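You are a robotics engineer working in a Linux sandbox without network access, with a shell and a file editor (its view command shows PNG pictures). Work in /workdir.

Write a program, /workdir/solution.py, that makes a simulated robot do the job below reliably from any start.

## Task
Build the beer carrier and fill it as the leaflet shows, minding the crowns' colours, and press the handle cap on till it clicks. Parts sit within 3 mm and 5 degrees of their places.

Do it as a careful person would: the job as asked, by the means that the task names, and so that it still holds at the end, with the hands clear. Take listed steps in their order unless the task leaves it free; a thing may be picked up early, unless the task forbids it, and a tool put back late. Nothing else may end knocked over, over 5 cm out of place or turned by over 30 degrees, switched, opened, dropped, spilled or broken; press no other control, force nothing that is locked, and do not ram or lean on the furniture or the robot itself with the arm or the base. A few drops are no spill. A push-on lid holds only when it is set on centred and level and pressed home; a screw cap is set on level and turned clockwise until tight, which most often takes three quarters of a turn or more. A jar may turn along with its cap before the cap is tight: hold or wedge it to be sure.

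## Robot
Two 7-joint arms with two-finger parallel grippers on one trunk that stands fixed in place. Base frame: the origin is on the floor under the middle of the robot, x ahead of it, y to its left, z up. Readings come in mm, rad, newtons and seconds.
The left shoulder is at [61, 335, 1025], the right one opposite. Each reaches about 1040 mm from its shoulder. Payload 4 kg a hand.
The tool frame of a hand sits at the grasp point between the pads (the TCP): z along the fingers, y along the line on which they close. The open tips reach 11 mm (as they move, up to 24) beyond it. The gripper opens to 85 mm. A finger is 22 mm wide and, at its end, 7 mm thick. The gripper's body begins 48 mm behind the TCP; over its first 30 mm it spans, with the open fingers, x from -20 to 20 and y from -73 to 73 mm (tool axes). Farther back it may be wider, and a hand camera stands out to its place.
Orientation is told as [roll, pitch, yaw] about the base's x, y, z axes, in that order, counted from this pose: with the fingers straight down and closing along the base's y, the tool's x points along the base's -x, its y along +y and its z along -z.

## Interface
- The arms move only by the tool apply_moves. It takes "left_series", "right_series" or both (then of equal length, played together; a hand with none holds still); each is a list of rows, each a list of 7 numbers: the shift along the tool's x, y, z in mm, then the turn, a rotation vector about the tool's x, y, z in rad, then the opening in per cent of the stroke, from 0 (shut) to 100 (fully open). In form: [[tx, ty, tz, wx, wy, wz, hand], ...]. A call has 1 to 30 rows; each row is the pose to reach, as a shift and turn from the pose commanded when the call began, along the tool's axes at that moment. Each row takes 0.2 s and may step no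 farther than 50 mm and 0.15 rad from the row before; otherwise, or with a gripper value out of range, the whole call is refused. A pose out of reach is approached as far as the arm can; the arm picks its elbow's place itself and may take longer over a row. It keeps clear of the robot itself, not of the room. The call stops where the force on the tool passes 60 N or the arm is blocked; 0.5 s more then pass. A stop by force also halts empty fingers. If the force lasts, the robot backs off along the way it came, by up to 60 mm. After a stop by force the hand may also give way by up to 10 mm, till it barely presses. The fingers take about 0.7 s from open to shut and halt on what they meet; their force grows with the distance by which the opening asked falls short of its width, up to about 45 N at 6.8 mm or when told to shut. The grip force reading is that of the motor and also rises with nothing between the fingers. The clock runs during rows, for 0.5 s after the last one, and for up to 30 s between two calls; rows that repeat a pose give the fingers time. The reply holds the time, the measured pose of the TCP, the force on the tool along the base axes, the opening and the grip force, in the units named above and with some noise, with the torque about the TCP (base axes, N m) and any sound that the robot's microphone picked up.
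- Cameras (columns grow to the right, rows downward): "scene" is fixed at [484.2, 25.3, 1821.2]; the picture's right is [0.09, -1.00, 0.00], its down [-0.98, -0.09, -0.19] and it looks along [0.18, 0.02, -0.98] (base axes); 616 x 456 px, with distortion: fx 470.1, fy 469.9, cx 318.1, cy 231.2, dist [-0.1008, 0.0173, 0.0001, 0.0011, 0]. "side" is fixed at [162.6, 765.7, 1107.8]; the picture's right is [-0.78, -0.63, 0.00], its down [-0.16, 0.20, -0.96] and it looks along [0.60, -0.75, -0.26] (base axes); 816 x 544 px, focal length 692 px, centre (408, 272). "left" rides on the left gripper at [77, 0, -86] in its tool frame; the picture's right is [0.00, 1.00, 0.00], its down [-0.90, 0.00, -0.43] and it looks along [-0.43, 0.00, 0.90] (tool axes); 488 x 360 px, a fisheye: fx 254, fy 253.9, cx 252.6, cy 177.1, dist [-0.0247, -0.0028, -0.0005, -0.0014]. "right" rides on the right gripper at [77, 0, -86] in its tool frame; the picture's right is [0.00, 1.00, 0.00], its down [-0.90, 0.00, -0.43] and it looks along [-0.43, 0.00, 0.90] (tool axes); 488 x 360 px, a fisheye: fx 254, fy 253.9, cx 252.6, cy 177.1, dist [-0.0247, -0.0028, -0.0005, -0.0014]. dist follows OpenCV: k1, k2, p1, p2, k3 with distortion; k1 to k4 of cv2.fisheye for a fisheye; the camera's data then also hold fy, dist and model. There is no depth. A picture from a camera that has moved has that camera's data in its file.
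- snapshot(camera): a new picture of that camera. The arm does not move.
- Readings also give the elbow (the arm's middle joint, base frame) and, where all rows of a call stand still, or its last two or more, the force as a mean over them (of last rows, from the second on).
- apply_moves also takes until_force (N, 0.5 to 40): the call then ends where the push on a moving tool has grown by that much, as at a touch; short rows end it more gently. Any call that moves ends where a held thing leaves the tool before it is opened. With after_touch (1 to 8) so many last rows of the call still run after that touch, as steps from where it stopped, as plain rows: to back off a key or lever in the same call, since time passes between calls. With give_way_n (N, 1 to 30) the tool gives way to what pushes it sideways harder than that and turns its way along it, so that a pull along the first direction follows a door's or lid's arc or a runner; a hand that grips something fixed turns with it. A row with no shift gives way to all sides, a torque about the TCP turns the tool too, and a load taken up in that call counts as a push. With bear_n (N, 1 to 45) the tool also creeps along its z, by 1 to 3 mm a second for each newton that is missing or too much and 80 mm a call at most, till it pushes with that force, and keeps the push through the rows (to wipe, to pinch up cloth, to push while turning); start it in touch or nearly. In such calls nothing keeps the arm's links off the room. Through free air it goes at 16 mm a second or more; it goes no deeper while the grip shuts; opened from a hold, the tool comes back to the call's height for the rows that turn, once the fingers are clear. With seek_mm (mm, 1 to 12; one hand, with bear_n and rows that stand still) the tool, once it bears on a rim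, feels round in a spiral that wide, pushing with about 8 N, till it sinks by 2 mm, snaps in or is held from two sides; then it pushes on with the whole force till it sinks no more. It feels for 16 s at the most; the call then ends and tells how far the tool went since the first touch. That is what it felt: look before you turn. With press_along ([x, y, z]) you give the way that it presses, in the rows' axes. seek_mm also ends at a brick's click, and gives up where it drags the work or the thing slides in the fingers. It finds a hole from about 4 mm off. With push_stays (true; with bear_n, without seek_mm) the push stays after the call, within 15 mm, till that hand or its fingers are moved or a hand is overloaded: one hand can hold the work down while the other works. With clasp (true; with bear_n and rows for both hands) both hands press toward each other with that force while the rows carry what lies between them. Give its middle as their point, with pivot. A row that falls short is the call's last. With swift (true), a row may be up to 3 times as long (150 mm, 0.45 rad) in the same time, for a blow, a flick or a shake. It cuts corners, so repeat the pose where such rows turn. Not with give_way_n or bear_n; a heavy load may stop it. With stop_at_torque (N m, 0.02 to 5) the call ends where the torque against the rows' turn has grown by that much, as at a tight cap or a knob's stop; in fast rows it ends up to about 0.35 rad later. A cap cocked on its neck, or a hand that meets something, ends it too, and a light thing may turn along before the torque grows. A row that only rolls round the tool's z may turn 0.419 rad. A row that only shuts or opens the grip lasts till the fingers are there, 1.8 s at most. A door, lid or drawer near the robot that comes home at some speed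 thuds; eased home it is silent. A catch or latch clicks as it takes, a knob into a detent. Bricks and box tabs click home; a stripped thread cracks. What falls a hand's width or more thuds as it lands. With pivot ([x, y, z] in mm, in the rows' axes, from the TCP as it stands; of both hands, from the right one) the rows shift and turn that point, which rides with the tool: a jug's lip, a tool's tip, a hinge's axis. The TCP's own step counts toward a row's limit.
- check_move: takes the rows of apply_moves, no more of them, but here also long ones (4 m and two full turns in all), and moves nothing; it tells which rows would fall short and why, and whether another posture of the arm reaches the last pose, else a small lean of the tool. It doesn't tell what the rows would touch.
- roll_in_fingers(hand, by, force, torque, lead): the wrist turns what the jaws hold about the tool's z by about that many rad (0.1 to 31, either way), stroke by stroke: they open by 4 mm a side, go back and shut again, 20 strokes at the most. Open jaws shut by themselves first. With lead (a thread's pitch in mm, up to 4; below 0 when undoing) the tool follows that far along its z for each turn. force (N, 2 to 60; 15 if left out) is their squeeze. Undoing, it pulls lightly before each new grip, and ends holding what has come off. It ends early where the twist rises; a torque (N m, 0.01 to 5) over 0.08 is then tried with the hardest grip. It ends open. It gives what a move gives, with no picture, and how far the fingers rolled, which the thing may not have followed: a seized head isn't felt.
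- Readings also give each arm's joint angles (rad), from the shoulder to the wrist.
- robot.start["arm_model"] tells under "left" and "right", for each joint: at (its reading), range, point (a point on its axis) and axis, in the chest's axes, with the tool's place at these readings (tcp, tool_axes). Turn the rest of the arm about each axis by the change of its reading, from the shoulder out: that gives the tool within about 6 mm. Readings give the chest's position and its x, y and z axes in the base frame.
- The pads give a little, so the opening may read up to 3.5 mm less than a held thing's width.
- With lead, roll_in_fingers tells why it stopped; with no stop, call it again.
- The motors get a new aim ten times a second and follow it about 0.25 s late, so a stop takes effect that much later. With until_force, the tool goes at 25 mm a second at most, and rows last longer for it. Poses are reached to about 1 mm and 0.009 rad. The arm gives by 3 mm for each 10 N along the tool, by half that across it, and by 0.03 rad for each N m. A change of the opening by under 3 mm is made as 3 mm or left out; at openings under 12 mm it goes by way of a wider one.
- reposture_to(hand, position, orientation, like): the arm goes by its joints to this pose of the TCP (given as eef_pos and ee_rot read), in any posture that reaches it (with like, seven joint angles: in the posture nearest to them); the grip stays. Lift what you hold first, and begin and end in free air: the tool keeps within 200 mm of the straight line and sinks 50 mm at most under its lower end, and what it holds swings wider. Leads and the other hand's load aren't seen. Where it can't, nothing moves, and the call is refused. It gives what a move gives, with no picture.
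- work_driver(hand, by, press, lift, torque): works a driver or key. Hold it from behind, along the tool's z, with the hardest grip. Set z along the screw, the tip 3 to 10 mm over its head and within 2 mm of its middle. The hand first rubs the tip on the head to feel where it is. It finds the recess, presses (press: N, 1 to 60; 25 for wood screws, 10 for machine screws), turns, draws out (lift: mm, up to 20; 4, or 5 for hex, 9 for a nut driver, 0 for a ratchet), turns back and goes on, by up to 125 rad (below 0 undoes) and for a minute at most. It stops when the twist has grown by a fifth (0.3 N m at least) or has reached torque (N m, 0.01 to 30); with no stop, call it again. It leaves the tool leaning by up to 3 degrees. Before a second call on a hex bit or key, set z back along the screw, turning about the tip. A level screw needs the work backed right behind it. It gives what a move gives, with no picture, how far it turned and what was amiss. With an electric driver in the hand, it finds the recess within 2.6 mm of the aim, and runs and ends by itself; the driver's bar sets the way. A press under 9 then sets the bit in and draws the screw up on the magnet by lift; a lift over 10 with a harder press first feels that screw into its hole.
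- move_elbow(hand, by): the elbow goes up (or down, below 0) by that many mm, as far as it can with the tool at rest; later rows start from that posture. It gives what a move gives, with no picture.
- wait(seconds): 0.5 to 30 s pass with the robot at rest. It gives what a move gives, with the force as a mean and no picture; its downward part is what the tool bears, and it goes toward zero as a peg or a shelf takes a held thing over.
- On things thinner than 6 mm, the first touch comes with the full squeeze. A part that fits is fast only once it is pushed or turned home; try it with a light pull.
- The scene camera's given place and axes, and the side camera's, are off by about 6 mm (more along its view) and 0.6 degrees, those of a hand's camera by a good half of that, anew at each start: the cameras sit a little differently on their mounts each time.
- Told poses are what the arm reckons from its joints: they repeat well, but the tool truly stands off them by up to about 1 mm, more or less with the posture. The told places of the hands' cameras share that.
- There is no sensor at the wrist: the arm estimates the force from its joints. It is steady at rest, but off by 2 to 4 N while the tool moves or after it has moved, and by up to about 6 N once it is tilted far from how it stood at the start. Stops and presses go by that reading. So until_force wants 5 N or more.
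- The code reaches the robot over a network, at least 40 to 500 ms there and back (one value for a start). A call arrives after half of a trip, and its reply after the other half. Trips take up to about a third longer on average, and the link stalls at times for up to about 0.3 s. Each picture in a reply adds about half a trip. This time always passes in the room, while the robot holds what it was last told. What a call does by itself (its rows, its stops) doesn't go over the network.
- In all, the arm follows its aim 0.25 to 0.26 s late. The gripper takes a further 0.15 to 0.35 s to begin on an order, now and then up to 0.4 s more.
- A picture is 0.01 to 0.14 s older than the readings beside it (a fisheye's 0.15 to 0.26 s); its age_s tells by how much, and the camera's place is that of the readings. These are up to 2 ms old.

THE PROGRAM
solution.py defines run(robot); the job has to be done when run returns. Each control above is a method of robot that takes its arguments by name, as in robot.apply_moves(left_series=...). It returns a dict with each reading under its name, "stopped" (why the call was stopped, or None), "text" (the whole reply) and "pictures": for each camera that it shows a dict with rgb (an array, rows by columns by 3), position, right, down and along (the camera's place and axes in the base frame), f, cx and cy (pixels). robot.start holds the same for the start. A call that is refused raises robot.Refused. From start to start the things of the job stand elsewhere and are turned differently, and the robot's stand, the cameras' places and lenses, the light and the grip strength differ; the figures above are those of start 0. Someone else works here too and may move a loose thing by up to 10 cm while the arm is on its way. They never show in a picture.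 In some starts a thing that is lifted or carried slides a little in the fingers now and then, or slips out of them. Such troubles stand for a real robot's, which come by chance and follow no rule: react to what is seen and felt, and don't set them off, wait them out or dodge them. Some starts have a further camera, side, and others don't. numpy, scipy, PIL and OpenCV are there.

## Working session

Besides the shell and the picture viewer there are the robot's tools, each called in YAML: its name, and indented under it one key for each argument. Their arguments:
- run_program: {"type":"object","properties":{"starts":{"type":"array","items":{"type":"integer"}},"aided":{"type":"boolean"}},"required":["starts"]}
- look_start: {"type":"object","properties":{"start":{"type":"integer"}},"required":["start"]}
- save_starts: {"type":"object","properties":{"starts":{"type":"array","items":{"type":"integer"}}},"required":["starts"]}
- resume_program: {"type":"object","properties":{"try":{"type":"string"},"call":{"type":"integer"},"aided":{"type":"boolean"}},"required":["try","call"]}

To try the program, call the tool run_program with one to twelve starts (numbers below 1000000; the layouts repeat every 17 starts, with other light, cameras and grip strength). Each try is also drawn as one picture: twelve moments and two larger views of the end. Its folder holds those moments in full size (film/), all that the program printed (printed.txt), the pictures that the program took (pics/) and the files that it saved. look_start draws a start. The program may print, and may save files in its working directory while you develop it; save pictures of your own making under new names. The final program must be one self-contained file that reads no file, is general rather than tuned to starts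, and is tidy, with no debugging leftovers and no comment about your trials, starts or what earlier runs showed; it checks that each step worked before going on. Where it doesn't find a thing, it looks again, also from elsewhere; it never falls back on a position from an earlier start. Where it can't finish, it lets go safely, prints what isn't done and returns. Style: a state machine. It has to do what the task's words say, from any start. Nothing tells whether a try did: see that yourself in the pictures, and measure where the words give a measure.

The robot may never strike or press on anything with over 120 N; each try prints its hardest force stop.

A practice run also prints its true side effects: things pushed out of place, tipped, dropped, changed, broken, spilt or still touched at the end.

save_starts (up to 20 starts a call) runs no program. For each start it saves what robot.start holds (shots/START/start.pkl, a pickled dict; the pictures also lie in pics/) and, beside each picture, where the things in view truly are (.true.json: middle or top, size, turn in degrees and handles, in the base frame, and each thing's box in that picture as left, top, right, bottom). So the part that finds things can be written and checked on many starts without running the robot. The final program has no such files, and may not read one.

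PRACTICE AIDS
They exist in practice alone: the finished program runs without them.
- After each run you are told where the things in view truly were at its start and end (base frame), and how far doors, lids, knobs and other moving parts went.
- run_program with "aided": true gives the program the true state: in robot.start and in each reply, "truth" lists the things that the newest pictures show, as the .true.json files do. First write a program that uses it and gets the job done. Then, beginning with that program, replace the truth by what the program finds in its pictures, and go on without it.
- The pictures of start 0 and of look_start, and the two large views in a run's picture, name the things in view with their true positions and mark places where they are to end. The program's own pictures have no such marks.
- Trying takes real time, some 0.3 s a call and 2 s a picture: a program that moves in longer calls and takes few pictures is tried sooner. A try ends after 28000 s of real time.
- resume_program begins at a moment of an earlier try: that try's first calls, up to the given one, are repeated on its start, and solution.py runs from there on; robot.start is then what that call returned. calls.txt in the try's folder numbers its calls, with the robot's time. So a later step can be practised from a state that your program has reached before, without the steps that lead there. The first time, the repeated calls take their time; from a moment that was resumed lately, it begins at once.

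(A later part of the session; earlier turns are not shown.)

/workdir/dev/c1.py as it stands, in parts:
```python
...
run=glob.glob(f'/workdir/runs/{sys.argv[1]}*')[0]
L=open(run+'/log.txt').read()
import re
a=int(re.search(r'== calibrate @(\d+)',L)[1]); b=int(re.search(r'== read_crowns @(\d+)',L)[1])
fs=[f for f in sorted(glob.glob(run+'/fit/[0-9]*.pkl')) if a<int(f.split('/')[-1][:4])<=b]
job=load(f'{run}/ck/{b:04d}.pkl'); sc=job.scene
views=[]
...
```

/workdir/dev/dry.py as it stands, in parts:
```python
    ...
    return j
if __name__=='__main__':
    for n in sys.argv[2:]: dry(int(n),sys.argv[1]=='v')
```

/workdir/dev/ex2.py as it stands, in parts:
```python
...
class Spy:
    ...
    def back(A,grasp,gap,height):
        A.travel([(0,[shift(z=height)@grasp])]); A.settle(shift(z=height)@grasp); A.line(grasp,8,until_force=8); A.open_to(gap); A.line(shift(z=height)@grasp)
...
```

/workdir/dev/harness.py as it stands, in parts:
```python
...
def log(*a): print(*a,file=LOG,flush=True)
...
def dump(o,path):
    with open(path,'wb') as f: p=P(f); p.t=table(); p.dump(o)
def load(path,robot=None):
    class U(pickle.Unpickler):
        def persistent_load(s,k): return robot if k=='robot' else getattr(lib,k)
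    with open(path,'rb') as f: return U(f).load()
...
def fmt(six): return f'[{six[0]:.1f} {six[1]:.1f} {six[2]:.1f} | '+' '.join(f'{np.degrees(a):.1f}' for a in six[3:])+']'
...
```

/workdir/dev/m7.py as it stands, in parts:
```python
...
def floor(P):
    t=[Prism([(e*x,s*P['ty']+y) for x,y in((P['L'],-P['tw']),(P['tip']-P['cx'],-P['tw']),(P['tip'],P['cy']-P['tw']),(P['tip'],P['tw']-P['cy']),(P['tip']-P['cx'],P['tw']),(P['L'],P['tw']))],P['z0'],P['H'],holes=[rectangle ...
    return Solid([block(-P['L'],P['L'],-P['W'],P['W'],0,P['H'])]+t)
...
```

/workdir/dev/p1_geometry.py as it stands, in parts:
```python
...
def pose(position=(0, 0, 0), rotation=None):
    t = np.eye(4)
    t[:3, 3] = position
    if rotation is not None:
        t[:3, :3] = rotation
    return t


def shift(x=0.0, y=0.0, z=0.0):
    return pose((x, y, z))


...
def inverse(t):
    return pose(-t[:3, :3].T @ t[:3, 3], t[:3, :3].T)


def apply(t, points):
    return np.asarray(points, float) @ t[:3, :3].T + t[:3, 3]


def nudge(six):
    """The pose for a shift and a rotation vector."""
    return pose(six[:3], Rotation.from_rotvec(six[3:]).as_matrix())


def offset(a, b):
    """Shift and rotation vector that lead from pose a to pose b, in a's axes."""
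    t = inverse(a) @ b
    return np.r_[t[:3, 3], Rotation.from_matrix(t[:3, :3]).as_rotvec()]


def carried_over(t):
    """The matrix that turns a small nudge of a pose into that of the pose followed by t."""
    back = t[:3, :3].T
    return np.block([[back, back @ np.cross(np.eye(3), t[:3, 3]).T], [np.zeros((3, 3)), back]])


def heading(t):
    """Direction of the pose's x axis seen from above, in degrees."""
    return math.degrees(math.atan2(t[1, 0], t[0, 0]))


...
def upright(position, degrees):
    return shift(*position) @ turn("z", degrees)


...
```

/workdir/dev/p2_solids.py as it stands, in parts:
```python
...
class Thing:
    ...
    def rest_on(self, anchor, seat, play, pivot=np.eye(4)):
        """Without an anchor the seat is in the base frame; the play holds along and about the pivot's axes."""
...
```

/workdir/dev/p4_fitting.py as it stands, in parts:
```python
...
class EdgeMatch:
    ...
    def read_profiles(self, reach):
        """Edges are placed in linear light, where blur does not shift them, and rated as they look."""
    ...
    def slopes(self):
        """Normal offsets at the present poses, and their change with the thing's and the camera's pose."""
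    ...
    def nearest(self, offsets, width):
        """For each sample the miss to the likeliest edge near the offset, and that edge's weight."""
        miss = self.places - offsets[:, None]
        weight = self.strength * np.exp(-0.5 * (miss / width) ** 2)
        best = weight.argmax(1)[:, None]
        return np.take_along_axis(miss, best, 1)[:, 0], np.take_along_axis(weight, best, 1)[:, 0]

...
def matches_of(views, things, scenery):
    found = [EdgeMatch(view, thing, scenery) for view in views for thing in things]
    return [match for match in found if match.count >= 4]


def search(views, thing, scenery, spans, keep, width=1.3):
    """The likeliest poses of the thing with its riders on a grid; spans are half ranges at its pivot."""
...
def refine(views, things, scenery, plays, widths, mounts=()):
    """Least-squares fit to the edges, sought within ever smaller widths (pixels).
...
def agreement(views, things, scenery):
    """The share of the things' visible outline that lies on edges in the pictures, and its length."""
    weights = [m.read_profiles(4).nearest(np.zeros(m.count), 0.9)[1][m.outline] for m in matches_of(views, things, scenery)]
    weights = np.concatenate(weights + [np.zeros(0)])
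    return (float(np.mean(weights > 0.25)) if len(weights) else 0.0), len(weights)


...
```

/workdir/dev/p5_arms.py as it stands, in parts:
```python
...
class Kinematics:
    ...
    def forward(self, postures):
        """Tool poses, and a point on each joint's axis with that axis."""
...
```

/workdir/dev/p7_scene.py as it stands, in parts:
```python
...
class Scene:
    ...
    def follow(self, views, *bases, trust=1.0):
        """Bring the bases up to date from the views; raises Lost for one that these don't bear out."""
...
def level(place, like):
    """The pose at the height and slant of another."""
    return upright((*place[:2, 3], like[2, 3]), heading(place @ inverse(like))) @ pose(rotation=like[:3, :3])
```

View /workdir/v/a.png

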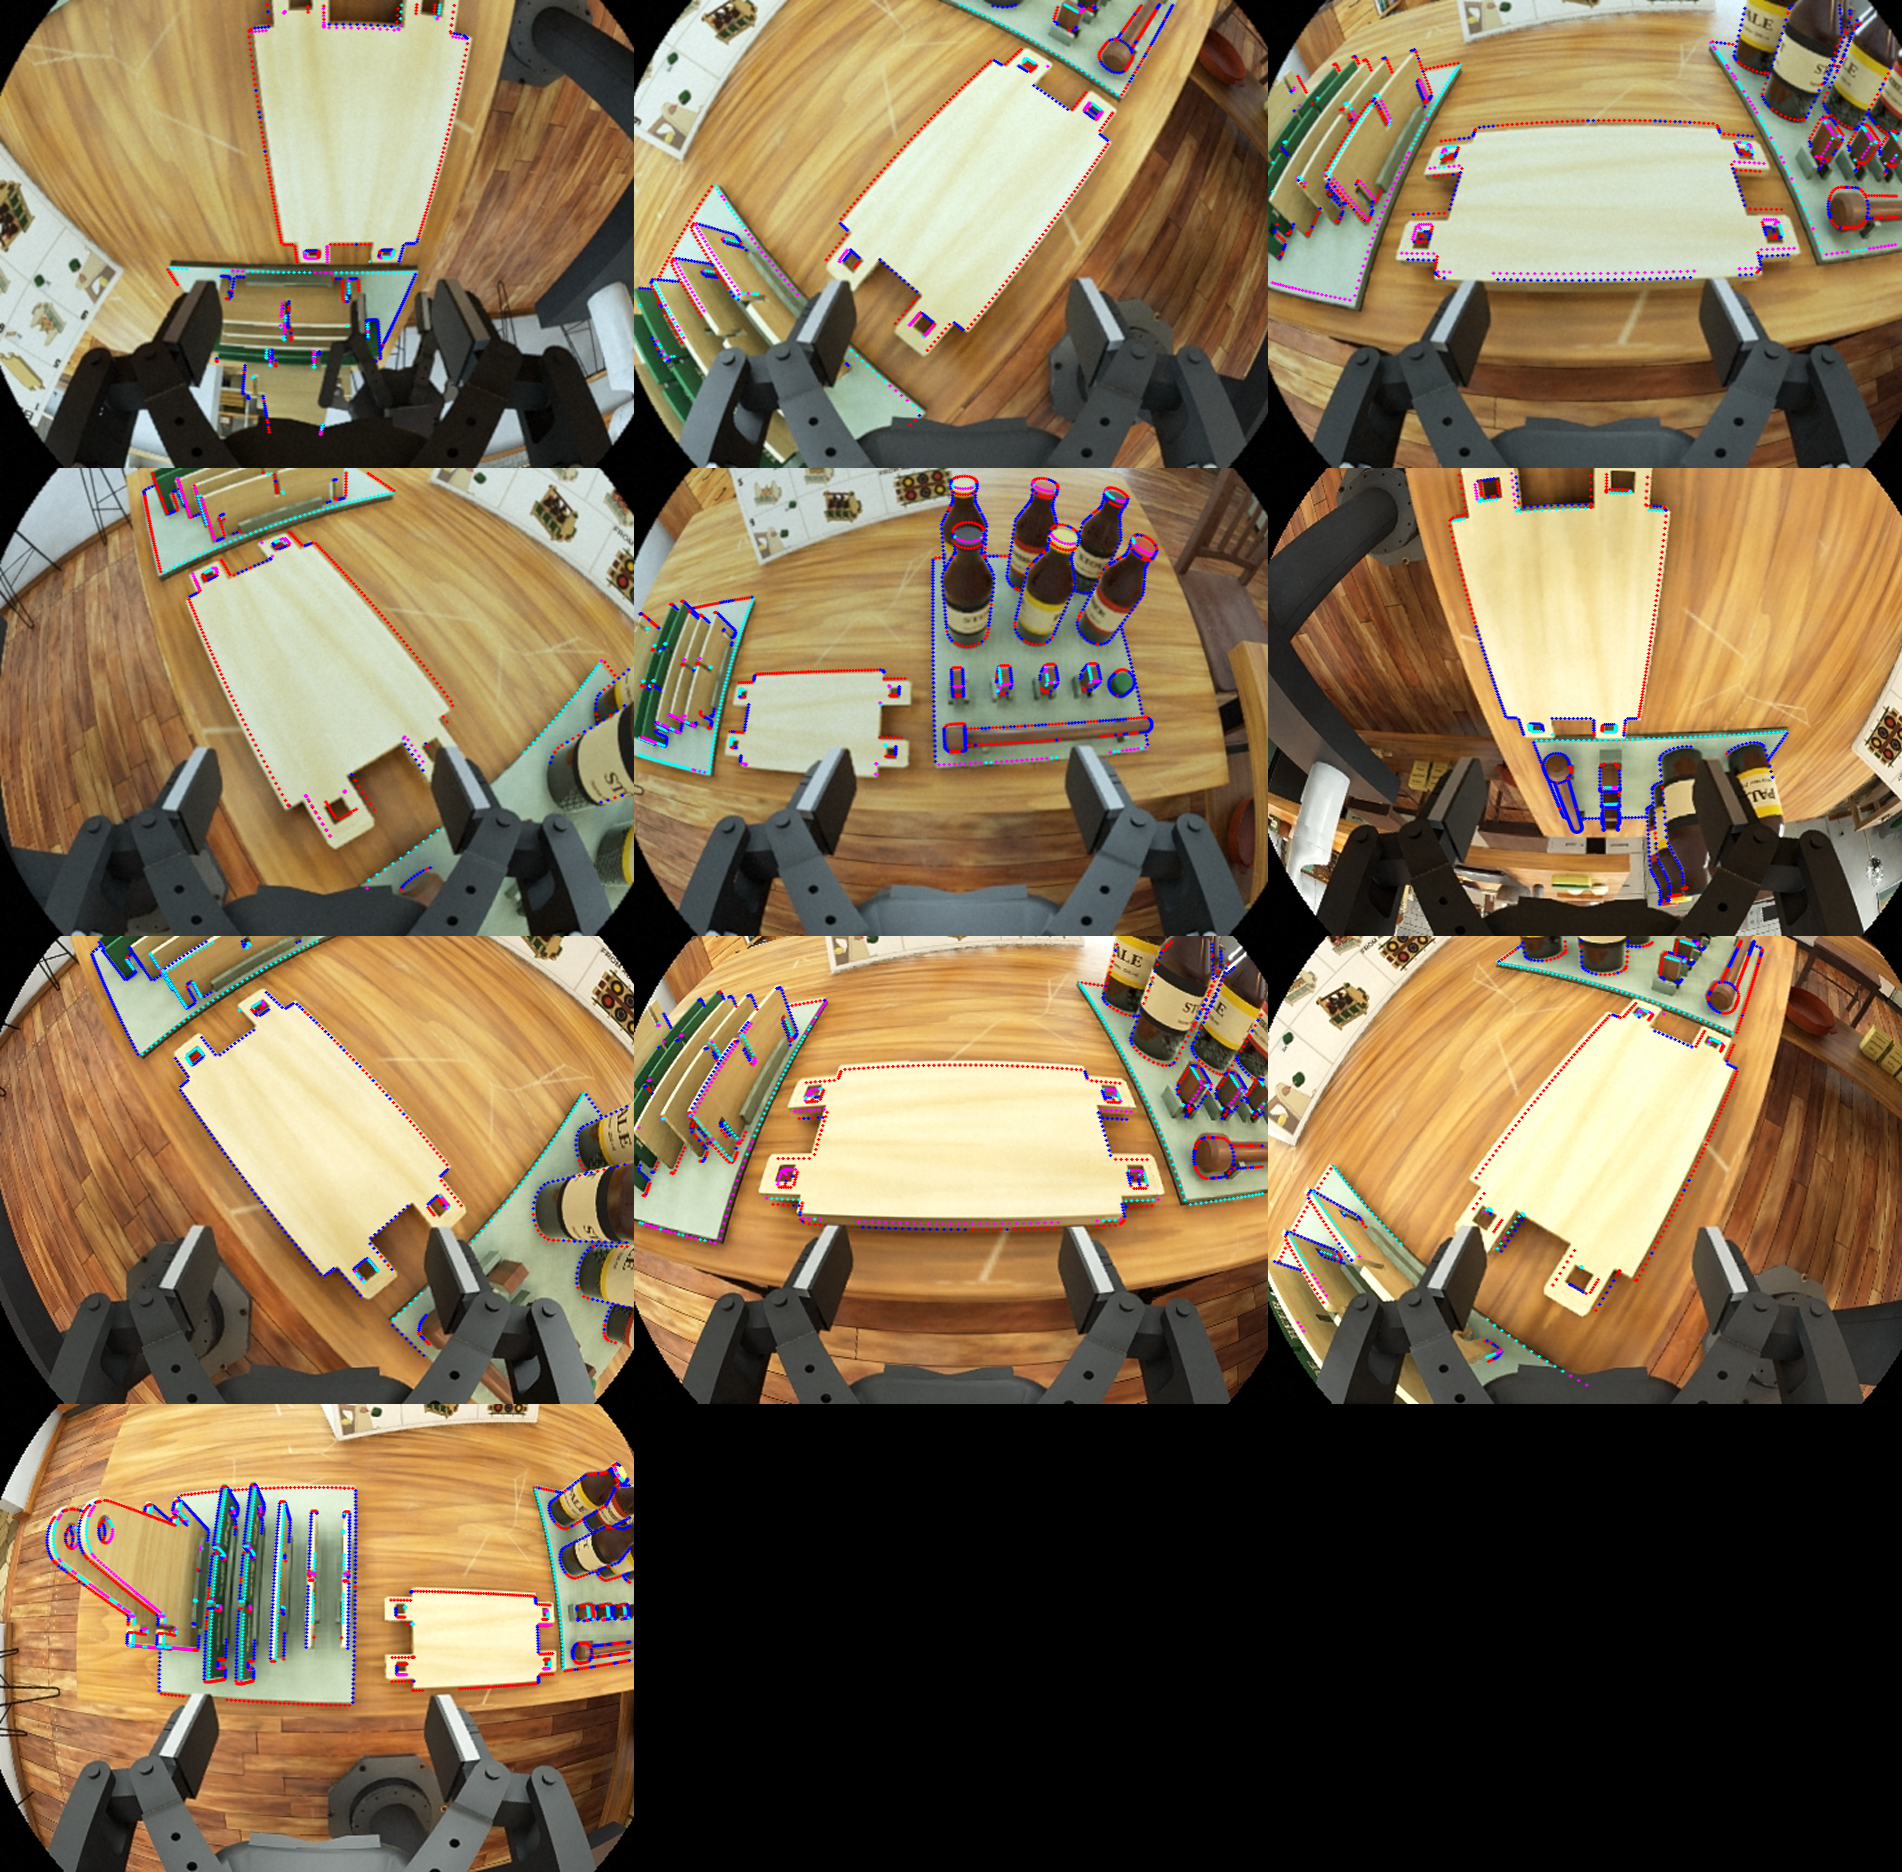

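```bash
cd /workdir/dev; cat > c2.py <<'E'
"""per view: where the camera truly is, with the floor at its truth"""
from harness import *
import glob,re
def calib(runname):
    run=glob.glob(f'/workdir/runs/{runname}*')[0]
    L=open(run+'/log.txt').read()
    a=int(re.findall(r'== calibrate @(\d+)',L)[-1]); b=int(re.search(r'== read_crowns @(\d+)',L)[1])
    fs=[f for f in sorted(glob.glob(run+'/fit/[0-9]*.pkl')) if a<int(f.split('/')[-1][:4])<=b]
    job=load(f'{run}/ck/{b:04d}.pkl'); sc=job.scene; views=[]
    for i,f in enumerate(fs):
        s,v,bases,k=load(f); v=v[0]; v.mount=(job.rig.right if i<5 else job.rig.left).mount; v.pose=v.mounted; views.append(v); tr=s.truth
    return job,sc,views,tr
if __name__=='__main__':
  for name in sys.argv[1:]:
    job,sc,views,tr=calib(name)
    t=[t for t in tr if 'floor' in t['name']][0]
    true=upright((*t['centre'][:2],TABLE_Z),heading(sc.floor.pose))
    print(name,'floor est-true',(sc.floor.pose-true)[:3,3],*[fmt(offset(np.eye(4),a.mount.pose)) for a in job.rig.arms])
    for v in views:
        sc.floor.rest_on(None,true,LOOSE).put(true); v.pose=v.mounted
        sc.fit([v],[sc.floor],REACHES)
        v.pose=true@inverse(sc.floor.pose)@v.pose; sc.floor.rest_on(None,true,(1e-3,)*3+(1e-5,)*3).put(true)
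        refine([v],[sc.floor],sc.things,{v:(8,8,8,.01,.01,.01)},COARSE)
        d=v.pose@inverse(v.mounted); mid=apply(true,(0,0,20))
        print('  cam at',v.told[:3,3].round(),'%.2f/%d'%agreement([v],[sc.floor],sc.things),'shift of floor mid',(apply(d,mid)-mid).round(1),'cam shift',(v.pose-v.mounted)[:3,3].round(1),'rot base',np.degrees(Rotation.from_matrix(d[:3,:3]).as_rotvec()).round(2),'| vs told',fmt(offset(v.told,v.pose)))
E
OMP_NUM_THREADS=1 python c2.py 023 016_start32 016_start55
```

```text
023 floor est-true [-1.01  0.7   0.21] [3.1 -4.9 -4.7 | -0.3 -0.2 -0.2] [2.1 2.7 -5.0 | 0.2 -0.2 0.5]
  cam at [ 622. -127.  944.] 0.96/217 shift of floor mid [3.6 0.4 1.2] cam shift [2.7 0.1 1.1] rot base [ 0.09 -0.31  0.04] | vs told [-0.6 3.6 -5.6 | 0.1 -0.4 0.3]
  cam at [563.  86. 996.] 0.96/248 shift of floor mid [ 3.  -0.1  0.7] cam shift [ 1.2 -2.3  1. ] rot base [ 0.52 -0.41  0.06] | vs told [2.7 -0.0 -5.6 | 0.1 -0.9 0.6]
  cam at [470.  15. 923.] 0.83/254 shift of floor mid [ 4.8 -0.5  1.9] cam shift [ 3.7 -0.2  1.1] rot base [ 0.03 -0.36 -0.16] | vs told [2.3 -1.1 -4.0 | 0.6 -0.2 0.7]
  cam at [ 550. -109.  956.] 0.99/210 shift of floor mid [4.1 0.3 1.7] cam shift [2.8 1.  1.8] rot base [-0.17 -0.32 -0.1 ] | vs told [4.0 -0.2 -5.7 | 0.3 0.2 0.5]
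  cam at [ 503. -178. 1118.] 0.99/160 shift of floor mid [ 3.5 -0.3  1.9] cam shift [ 3.9 -0.7  1.8] rot base [0.05 0.04 0.04] | vs told [2.9 -1.6 -5.4 | 0.2 -0.3 0.5]
  cam at [623. 161. 946.] 0.93/253 shift of floor mid [-0.9 -1.2 -1.3] cam shift [-0.7 -1.9 -0.8] rot base [0.22 0.07 0.02] | vs told [2.4 -4.2 -2.8 | -0.1 -0.2 -0.3]
  cam at [564. -53. 998.] 0.95/248 shift of floor mid [-0.3 -0.7 -1.8] cam shift [-1.2 -0.2 -1.8] rot base [-0.12 -0.21 -0.01] | vs told [2.2 -3.7 -3.2 | -0.3 0.0 -0.2]
  cam at [472.  17. 924.] 0.83/256 shift of floor mid [-1.5 -1.7 -2.8] cam shift [-2.  -1.6 -3.2] rot base [ 0.05 -0.19 -0.1 ] | vs told [4.7 -1.5 -3.0 | -0.1 -0.2 -0.1]
  cam at [552. 140. 958.] 0.98/207 shift of floor mid [-2.7 -1.1 -2.2] cam shift [-2.6 -1.3 -2.1] rot base [ 0.07 -0.02 -0.07] | vs told [6.0 -3.8 -2.9 | -0.4 -0.2 -0.1]
  cam at [ 573.  219. 1162.] 1.00/217 shift of floor mid [-2.8 -1.5 -3.3] cam shift [-2.3 -2.3 -2.8] rot base [0.11 0.08 0.02] | vs told [5.4 -2.4 -2.1 | -0.4 -0.3 -0.2]
016_start32 floor est-true [ 0.11 -1.28  0.87] [-0.9 0.1 -3.0 | -0.1 -0.1 -0.2] [1.0 0.7 6.5 | -0.3 0.3 -0.0]
  cam at [ 637. -127.  944.] 0.99/191 shift of floor mid [-0.8  3.   0.3] cam shift [-0.2  3.4  0.5] rot base [-0.1   0.12  0.1 ] | vs told [1.1 3.2 8.8 | -0.2 0.5 0.0]
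  cam at [578.  87. 996.] 0.91/258 shift of floor mid [-1.4  1.2 -2.1] cam shift [-2.2  0.2 -1.9] rot base [ 0.26 -0.17  0.07] | vs told [2.5 2.5 8.1 | -0.4 0.0 -0.0]
  cam at [485.  18. 922.] 0.83/253 shift of floor mid [-0.2  0.6 -1.6] cam shift [-0.5  0.7 -1.9] rot base [-0.04 -0.11 -0.03] | vs told [0.2 2.2 7.8 | -0.2 0.4 -0.0]
  cam at [ 565. -107.  956.] 0.98/226 shift of floor mid [-1.6  1.3 -1.2] cam shift [-2.1  1.2 -1.4] rot base [ 0.03 -0.15 -0.02] | vs told [-1.5 1.3 7.8 | -0.2 0.4 -0.0]
  cam at [ 508. -178. 1118.] 1.00/136 shift of floor mid [-2.4  0.8 -1.4] cam shift [-1.6 -0.1 -1.7] rot base [0.12 0.06 0.13] | vs told [1.1 2.8 7.6 | -0.4 0.2 -0.1]
  cam at [635. 160. 945.] 0.98/223 shift of floor mid [ 0.9  1.3 -1.2] cam shift [ 1.3  0.6 -0.7] rot base [0.2  0.15 0.05] | vs told [0.4 -0.9 -3.0 | 0.2 -0.2 -0.3]
  cam at [575. -54. 998.] 0.96/248 shift of floor mid [ 0.7  1.6 -0.5] cam shift [-0.2  2.3 -0.4] rot base [-0.18 -0.21 -0.04] | vs told [-2.6 -1.5 -2.3 | -0.0 0.2 -0.2]
  cam at [483.  17. 925.] 0.81/254 shift of floor mid [ 1.1  1.3 -1.4] cam shift [ 0.8  0.9 -1.7] rot base [ 0.15 -0.12  0.01] | vs told [-1.8 0.3 -1.1 | 0.1 -0.2 -0.1]
  cam at [563. 141. 958.] 0.99/198 shift of floor mid [ 1.2  1.2 -0.9] cam shift [ 1.3  0.3 -0.4] rot base [ 0.25 -0.01 -0.02] | vs told [-2.2 -0.1 -2.5 | -0.3 -0.2 -0.1]
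  cam at [ 485.  216. 1120.] 1.00/136 shift of floor mid [ 1.3  2.3 -0.5] cam shift [1.2 1.1 0.2] rot base [ 0.23 -0.07 -0.11] | vs told [-2.0 -1.1 -2.7 | 0.0 -0.3 0.0]
016_start55 floor est-true [ 0.36 -0.2   0.47] [-1.2 -3.8 -4.6 | -0.2 -0.3 0.2] [-1.6 3.5 6.3 | -0.1 0.1 0.3]
  cam at [ 602. -117.  944.] 0.99/183 shift of floor mid [-0.7  1.7  0.4] cam shift [-0.6  1.7  0.4] rot base [ 0.   -0.03  0.08] | vs told [-1.0 4.9 7.3 | -0.1 0.2 0.2]
  cam at [543.  96. 996.] 0.91/257 shift of floor mid [-1.3  0.7 -1.1] cam shift [-2.2 -0.1 -1. ] rot base [ 0.22 -0.2   0.05] | vs told [0.1 4.9 7.1 | -0.2 -0.2 0.3]
  cam at [450.  26. 923.] 0.86/238 shift of floor mid [-0.3  1.4 -1.3] cam shift [-0.6  1.4 -1.6] rot base [-0.02 -0.1  -0.01] | vs told [-3.1 4.9 7.3 | -0.0 0.2 0.3]
  cam at [530. -99. 956.] 0.97/226 shift of floor mid [-0.9  1.9 -0.6] cam shift [-1.2  2.1 -0.5] rot base [-0.07 -0.06 -0.04] | vs told [-3.7 2.6 7.3 | -0.2 0.2 0.3]
  cam at [ 480. -178. 1118.] 1.00/136 shift of floor mid [-1.4  0.7  0.3] cam shift [-1.1  3.3  1.9] rot base [-0.4   0.11 -0.12] | vs told [-5.0 3.9 4.1 | -0.3 0.6 0.2]
  cam at [600. 170. 945.] 0.91/236 shift of floor mid [ 0.8 -0.1 -0.6] cam shift [ 0.8 -0.6 -0.2] rot base [ 0.14 -0.    0.01] | vs told [-0.4 -3.6 -4.0 | -0.1 -0.3 0.2]
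  cam at [541. -43. 997.] 0.94/249 shift of floor mid [ 0.9 -0.4 -0.5] cam shift [ 0.3  0.8 -0.3] rot base [-0.27 -0.12 -0.05] | vs told [-1.4 -4.5 -4.2 | -0.3 -0.0 0.2]
  cam at [448.  27. 924.] 0.80/256 shift of floor mid [ 0.5 -1.3 -1. ] cam shift [-0.  -1.2 -1.4] rot base [-0.03 -0.17 -0.02] | vs told [0.0 -3.0 -3.4 | -0.0 -0.3 0.2]
  cam at [529. 151. 958.] 0.97/199 shift of floor mid [-0.9 -0.8 -0.7] cam shift [-1.1 -1.4 -0.4] rot base [ 0.16 -0.08 -0.03] | vs told [0.5 -4.2 -3.9 | -0.3 -0.4 0.3]
  cam at [ 593.  240. 1162.] 1.00/199 shift of floor mid [-0.8 -1.7 -1.2] cam shift [-0.6 -3.4 -0.3] rot base [ 0.24 -0.   -0.05] | vs told [2.2 -3.1 -4.3 | -0.2 -0.5 0.3]
```

```bash
cd /workdir/dev; sed -n 1,69p p1_geometry.py; ls /workdir/runs | grep -E "^01[3-6]" | tr '\n' ' '; ls /workdir/runs/016_start32/fit | head -40 | tr '\n' ' '
```

```text
# ----------------------------------------------------------------------------
# Poses (4 x 4 matrices, mm) and cameras
# ----------------------------------------------------------------------------

TOOL_AT_REST = np.diag([-1.0, 1.0, -1.0])
GAMMA = 2.2
UP = np.array([0.0, 0.0, 1.0])
EYE, EYE_SLANT = (77.0, 0.0, -86.0), 25.5


def pose(position=(0, 0, 0), rotation=None):
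    t = np.eye(4)
    t[:3, 3] = position
    if rotation is not None:
        t[:3, :3] = rotation
    return t


def shift(x=0.0, y=0.0, z=0.0):
    return pose((x, y, z))


def turn(axis, degrees):
    return pose(rotation=Rotation.from_euler(axis, degrees, degrees=True).as_matrix())


def inverse(t):
    return pose(-t[:3, :3].T @ t[:3, 3], t[:3, :3].T)


def apply(t, points):
    return np.asarray(points, float) @ t[:3, :3].T + t[:3, 3]


def nudge(six):
    """The pose for a shift and a rotation vector."""
    return pose(six[:3], Rotation.from_rotvec(six[3:]).as_matrix())


def offset(a, b):
    """Shift and rotation vector that lead from pose a to pose b, in a's axes."""
    t = inverse(a) @ b
    return np.r_[t[:3, 3], Rotation.from_matrix(t[:3, :3]).as_rotvec()]


def carried_over(t):
    """The matrix that turns a small nudge of a pose into that of the pose followed by t."""
    back = t[:3, :3].T
    return np.block([[back, back @ np.cross(np.eye(3), t[:3, 3]).T], [np.zeros((3, 3)), back]])


def heading(t):
    """Direction of the pose's x axis seen from above, in degrees."""
    return math.degrees(math.atan2(t[1, 0], t[0, 0]))


def roll_pitch_yaw(rotation):
    yaw = math.atan2(rotation[1, 0], rotation[0, 0])
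    rest = turn("z", -math.degrees(yaw))[:3, :3] @ rotation
    return [math.atan2(-rest[1, 2], rest[1, 1]), math.atan2(-rest[2, 0], rest[0, 0]), yaw]


def upright(position, degrees):
    return shift(*position) @ turn("z", degrees)


def wrap(degrees, period=360.0):
    return (degrees + period / 2) % period - period / 2

013_start21 013_start24 014_start30 014_start31 015_start32 015_start33 015_start34 015_start35 015_start36 015_start37 015_start39 015_start42 015_start44 015_start46 015_start47 015_start48 016_start32 016_start37 016_start39 016_start48 016_start55 016_start57 016_start58 016_start60 016_start62 016_start63 0011_1.pkl 0018_2.pkl 0021_3.pkl 0025_4.pkl 0029_5.pkl 0032_6.pkl 0035_7.pkl 0039_8.pkl 0043_9.pkl 0047_10.pkl 0050_11.pkl 0053_12.pkl 0056_13.pkl 0061_14.pkl 0073_15.pkl 0078_16.pkl 0091_17.pkl 0095_18.pkl 0109_19.pkl 0120_20.pkl 0131_21.pkl 0135_22.pkl 0148_23.pkl 0157_24.pkl 0168_25.pkl 0175_26.pkl 0187_27.pkl 0195_28.pkl 0200_29.pkl 0210_30.pkl 0218_31.pkl 0225_32.pkl 0239_33.pkl 0247_34.pkl 0256_35.pkl 0274_36.pkl 0282_37.pkl 0287_38.pkl 0297_39.pkl 0304_40.pkl 
```

```bash
cd /workdir/dev; cat > c3.py <<'E'
"""collect camera-to-floor measurements of the harness runs"""
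from c2 import *
def measure(sc,v,arm):
    fam=sc.floor.family; keep=[(t,t.play,t.anchor,t.seat) for t in fam]
    for t in fam: t.play=np.zeros(6); t.seat=t.pose if t.anchor is None else inverse(t.anchor.pose)@t.pose
    refine([v],fam,sc.things,{v:(8,8,8,.01,.01,.01)},FINE)
    for t,p,a,s in keep: t.play=p; t.seat=s
    H=np.zeros((6,6))
    for m in matches_of([v],fam,sc.things):
        o,_,bc=m.read_profiles(4).slopes(); miss,w=m.nearest(o,.8); H+=(bc.T*w)@bc
    sh,n=agreement([v],fam,sc.things)
    return dict(arm=arm.name,told=v.told,rel=inverse(sc.floor.pose)@v.pose,H=H,share=sh,n=n,q=arm.posture,floor=sc.floor.pose)
out={}
for run in sorted(glob.glob('/workdir/runs/016_*')+glob.glob('/workdir/runs/015_start4[2467]')+glob.glob('/workdir/runs/015_start3[3456]')+glob.glob('/workdir/runs/023*')):
    L=open(run+'/log.txt').read()
    a=int(re.findall(r'== calibrate @(\d+)',L)[-1]); b=int(re.search(r'== read_crowns @(\d+)',L)[1])
    groups=[]; cal=[]
    job=load(f'{run}/ck/{b:04d}.pkl')
    for f in sorted(glob.glob(run+'/fit/[0-9]*.pkl')):
        n=int(f.split('/')[-1][:4])
        if n<=a: continue
        sc,views,bases,k=load(f)
        if bases[0] is not sc.floor or len(views)>2 or (n>b and len(views)<2): continue
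        try: sc.follow(views,*bases,**k)
        except Trouble: continue
        ms=[measure(sc,v,next(a_ for a_ in sc.rig.arms if a_.mount is v.mount)) for v in views]
        if n<=b: cal+=ms
        elif all(m['share']>.8 and m['n']>80 for m in ms): groups.append((n,ms))
        if len(groups)>=14: break
    out[run.split('/')[-1]]=dict(cal=cal,groups=groups,kin={a.name:a.kinematics for a in job.rig.arms},mounts={a.name:(a.mount.slopes,a.mount.misses,a.mount.pose) for a in job.rig.arms})
    print(run,len(cal),len(groups),flush=True)
    pickle.dump(out,open('/tmp/c3.pkl','wb'))
E
OMP_NUM_THREADS=1 timeout 570 python c3.py
```

```text
/workdir/runs/015_start33 10 14
/workdir/runs/015_start34 10 14
/workdir/runs/015_start35 10 14
/workdir/runs/015_start36 10 14
/workdir/runs/015_start42 10 14
/workdir/runs/015_start44 10 14
/workdir/runs/015_start46 10 14
/workdir/runs/015_start47 10 14
/workdir/runs/016_start32 10 14
/workdir/runs/016_start37 10 14
/workdir/runs/016_start39 10 14
/workdir/runs/016_start48 10 14
/workdir/runs/016_start55 10 14
/workdir/runs/016_start57 10 14
/workdir/runs/016_start58 10 14
/workdir/runs/016_start60 10 14
/workdir/runs/016_start62 10 14
/workdir/runs/016_start63 10 14
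/workdir/runs/023_start101 10 1
```

```bash
cd /workdir/dev; cat > c4.py <<'E'
from harness import *
D=pickle.load(open('/tmp/c3.pkl','rb'))
def levers(m,kin,model):
    """camera nudge per parameter, and the parameters' sigmas"""
    t=m['told']; back=t[:3,:3].T; cols=[]; sig=[]
    if 'T' in model:
        cols+=[np.r_[back[:,i],0,0,0] for i in range(3)]; sig+=[model['T']]*3
    if 'R' in model:
        p=kin.shoulder
        cols+=[np.r_[back@np.cross(np.eye(3)[i],t[:3,3]-p),back[:,i]] for i in range(3)]; sig+=[model['R']]*3
    if 'J' in model:
        _,pts,ax=kin.forward(m['q'][None])
        cols+=[np.r_[back@np.cross(a,t[:3,3]-p),back@a] for p,a in zip(pts[0],ax[0])]; sig+=[model['J']]*7
    return np.array(cols).reshape(-1,6).T,np.array(sig)
def solve(d,model,slack,groups=()):
    arms=['left','right']; nb=len(levers(d['cal'][0],d['kin']['left'],model)[1]); G=[d['cal']]+[g for _,g in groups]
    n=2*(6+nb)+6*len(G); A=np.zeros((n,n)); r=np.zeros(n)
    def obs(J,miss,W): nonlocal A,r; A+=J.T@W@J; r+=J.T@W@miss
    for i,a in enumerate(arms):
        s,mi,_=d['mounts'][a]; J=np.zeros((len(s),n)); J[:,i*(6+nb):i*(6+nb)+6]=s; obs(J,mi,np.eye(len(s)))
        if nb:
            J=np.zeros((nb,n)); J[:,i*(6+nb)+6:(i+1)*(6+nb)]=np.eye(nb); obs(J,np.zeros(nb),np.diag(levers(d['cal'][0],d['kin'][a],model)[1]**-2.))
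    rows=[]
    for g,ms in enumerate(G):
        F=level(ms[-1]['floor'],shift(z=TABLE_Z)); o=2*(6+nb)+6*g
        J=np.zeros((6,n)); J[:,o:o+6]=np.eye(6); obs(J,np.zeros(6),np.diag(np.array(LOOSE)**-2.))
        for m in ms:
            i=arms.index(m['arm']); J=np.zeros((6,n)); J[:,i*(6+nb):i*(6+nb)+6]=np.eye(6); J[:,i*(6+nb)+6:(i+1)*(6+nb)]=levers(m,d['kin'][m['arm']],model)[0]
            J[:,o:o+6]=-carried_over(m['rel']); W=np.linalg.inv(np.linalg.inv(m['H']+1e-6*np.eye(6))+np.diag(np.square(slack)))
            miss=offset(m['told'],F@m['rel']); obs(J,miss,W); rows.append((J,miss,W))
    x=np.linalg.solve(A,r)
    return {a:x[i*(6+nb):(i+1)*(6+nb)] for i,a in enumerate(arms)},sum((J@x-mi)@W@(J@x-mi) for J,mi,W in rows)/len(rows)
def gap(d,x,model,ms):
    ps=[]
    for m in ms:
        cam=m['told']@nudge(x[m['arm']][:6]+levers(m,d['kin'][m['arm']],model)[0]@x[m['arm']][6:]); ps.append(apply(cam@inverse(m['rel']),(0,0,70)))
    return (ps[0]-ps[1])*(1 if ms[0]['arm']=='left' else -1)
if __name__=='__main__':
  for model,slack in (({},1),({'T':2.},1),({'T':2.},.6),({'J':.002},1),({'J':.002},.4),({'J':.001},.4),({'J':.003},.3),({'T':1.,'J':.0015},.4),({'T':2,'R':.002},.5)):
    res=[];chi=[]
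    for name,d in D.items():
        x,c=solve(d,model,np.array(ARM_PLAY)*slack); chi.append(c)
        res.append(np.sqrt(np.mean([np.sum(gap(d,x,model,ms)**2) for _,ms in d['groups']])))
    print(model,slack,'mean %.2f'%np.mean(res),'chi %.1f'%np.mean(chi),np.round(res,1))
E
OMP_NUM_THREADS=1 python c4.py
```

```text
{} 1 mean 3.26 chi 4.6 [4.3 4.  3.2 2.4 2.2 2.7 3.  2.8 1.9 2.6 2.6 4.2 2.6 3.4 4.3 3.5 2.3 3.5 6.3]
{'T': 2.0} 1 mean 1.82 chi 2.7 [2.1 1.8 2.1 1.9 1.5 1.6 2.1 2.1 1.7 2.  1.5 2.6 1.8 2.4 2.2 1.8 1.4 1.5 0.5]
{'T': 2.0} 0.6 mean 1.71 chi 4.6 [2.  1.6 1.9 1.7 1.5 1.5 2.  2.  1.7 1.9 1.4 2.3 1.7 2.3 2.  1.6 1.3 1.5 0.5]
{'J': 0.002} 1 mean 2.03 chi 2.7 [2.4 2.2 2.1 2.1 1.5 1.9 2.3 1.9 1.3 1.5 1.9 2.9 1.7 2.1 2.5 2.1 1.6 2.1 2.5]
{'J': 0.002} 0.4 mean 1.61 chi 5.3 [1.5 1.7 1.5 1.7 1.5 1.7 1.7 1.6 1.3 1.3 1.5 2.1 1.5 1.7 1.9 1.4 1.4 1.7 1.8]
{'J': 0.001} 0.4 mean 1.72 chi 6.1 [1.9 2.  1.7 1.7 1.4 1.8 1.9 1.6 1.2 1.3 1.5 2.3 1.6 1.8 2.2 1.6 1.4 1.9 2. ]
{'J': 0.003} 0.3 mean 1.58 chi 5.9 [1.2 1.6 1.4 1.7 1.5 1.7 1.6 1.7 1.3 1.4 1.5 2.1 1.5 1.7 1.8 1.3 1.5 1.6 1.7]
{'T': 1.0, 'J': 0.0015} 0.4 mean 1.45 chi 4.8 [1.3 1.5 1.4 1.5 1.4 1.6 1.6 1.4 1.3 1.3 1.3 1.8 1.5 1.6 1.8 1.2 1.2 1.4 1.4]
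{'T': 2, 'R': 0.002} 0.5 mean 1.66 chi 5.0 [2.  1.6 1.9 1.7 1.5 1.5 1.8 2.  1.6 1.8 1.3 2.1 1.7 2.3 2.  1.6 1.3 1.5 0.5]
```

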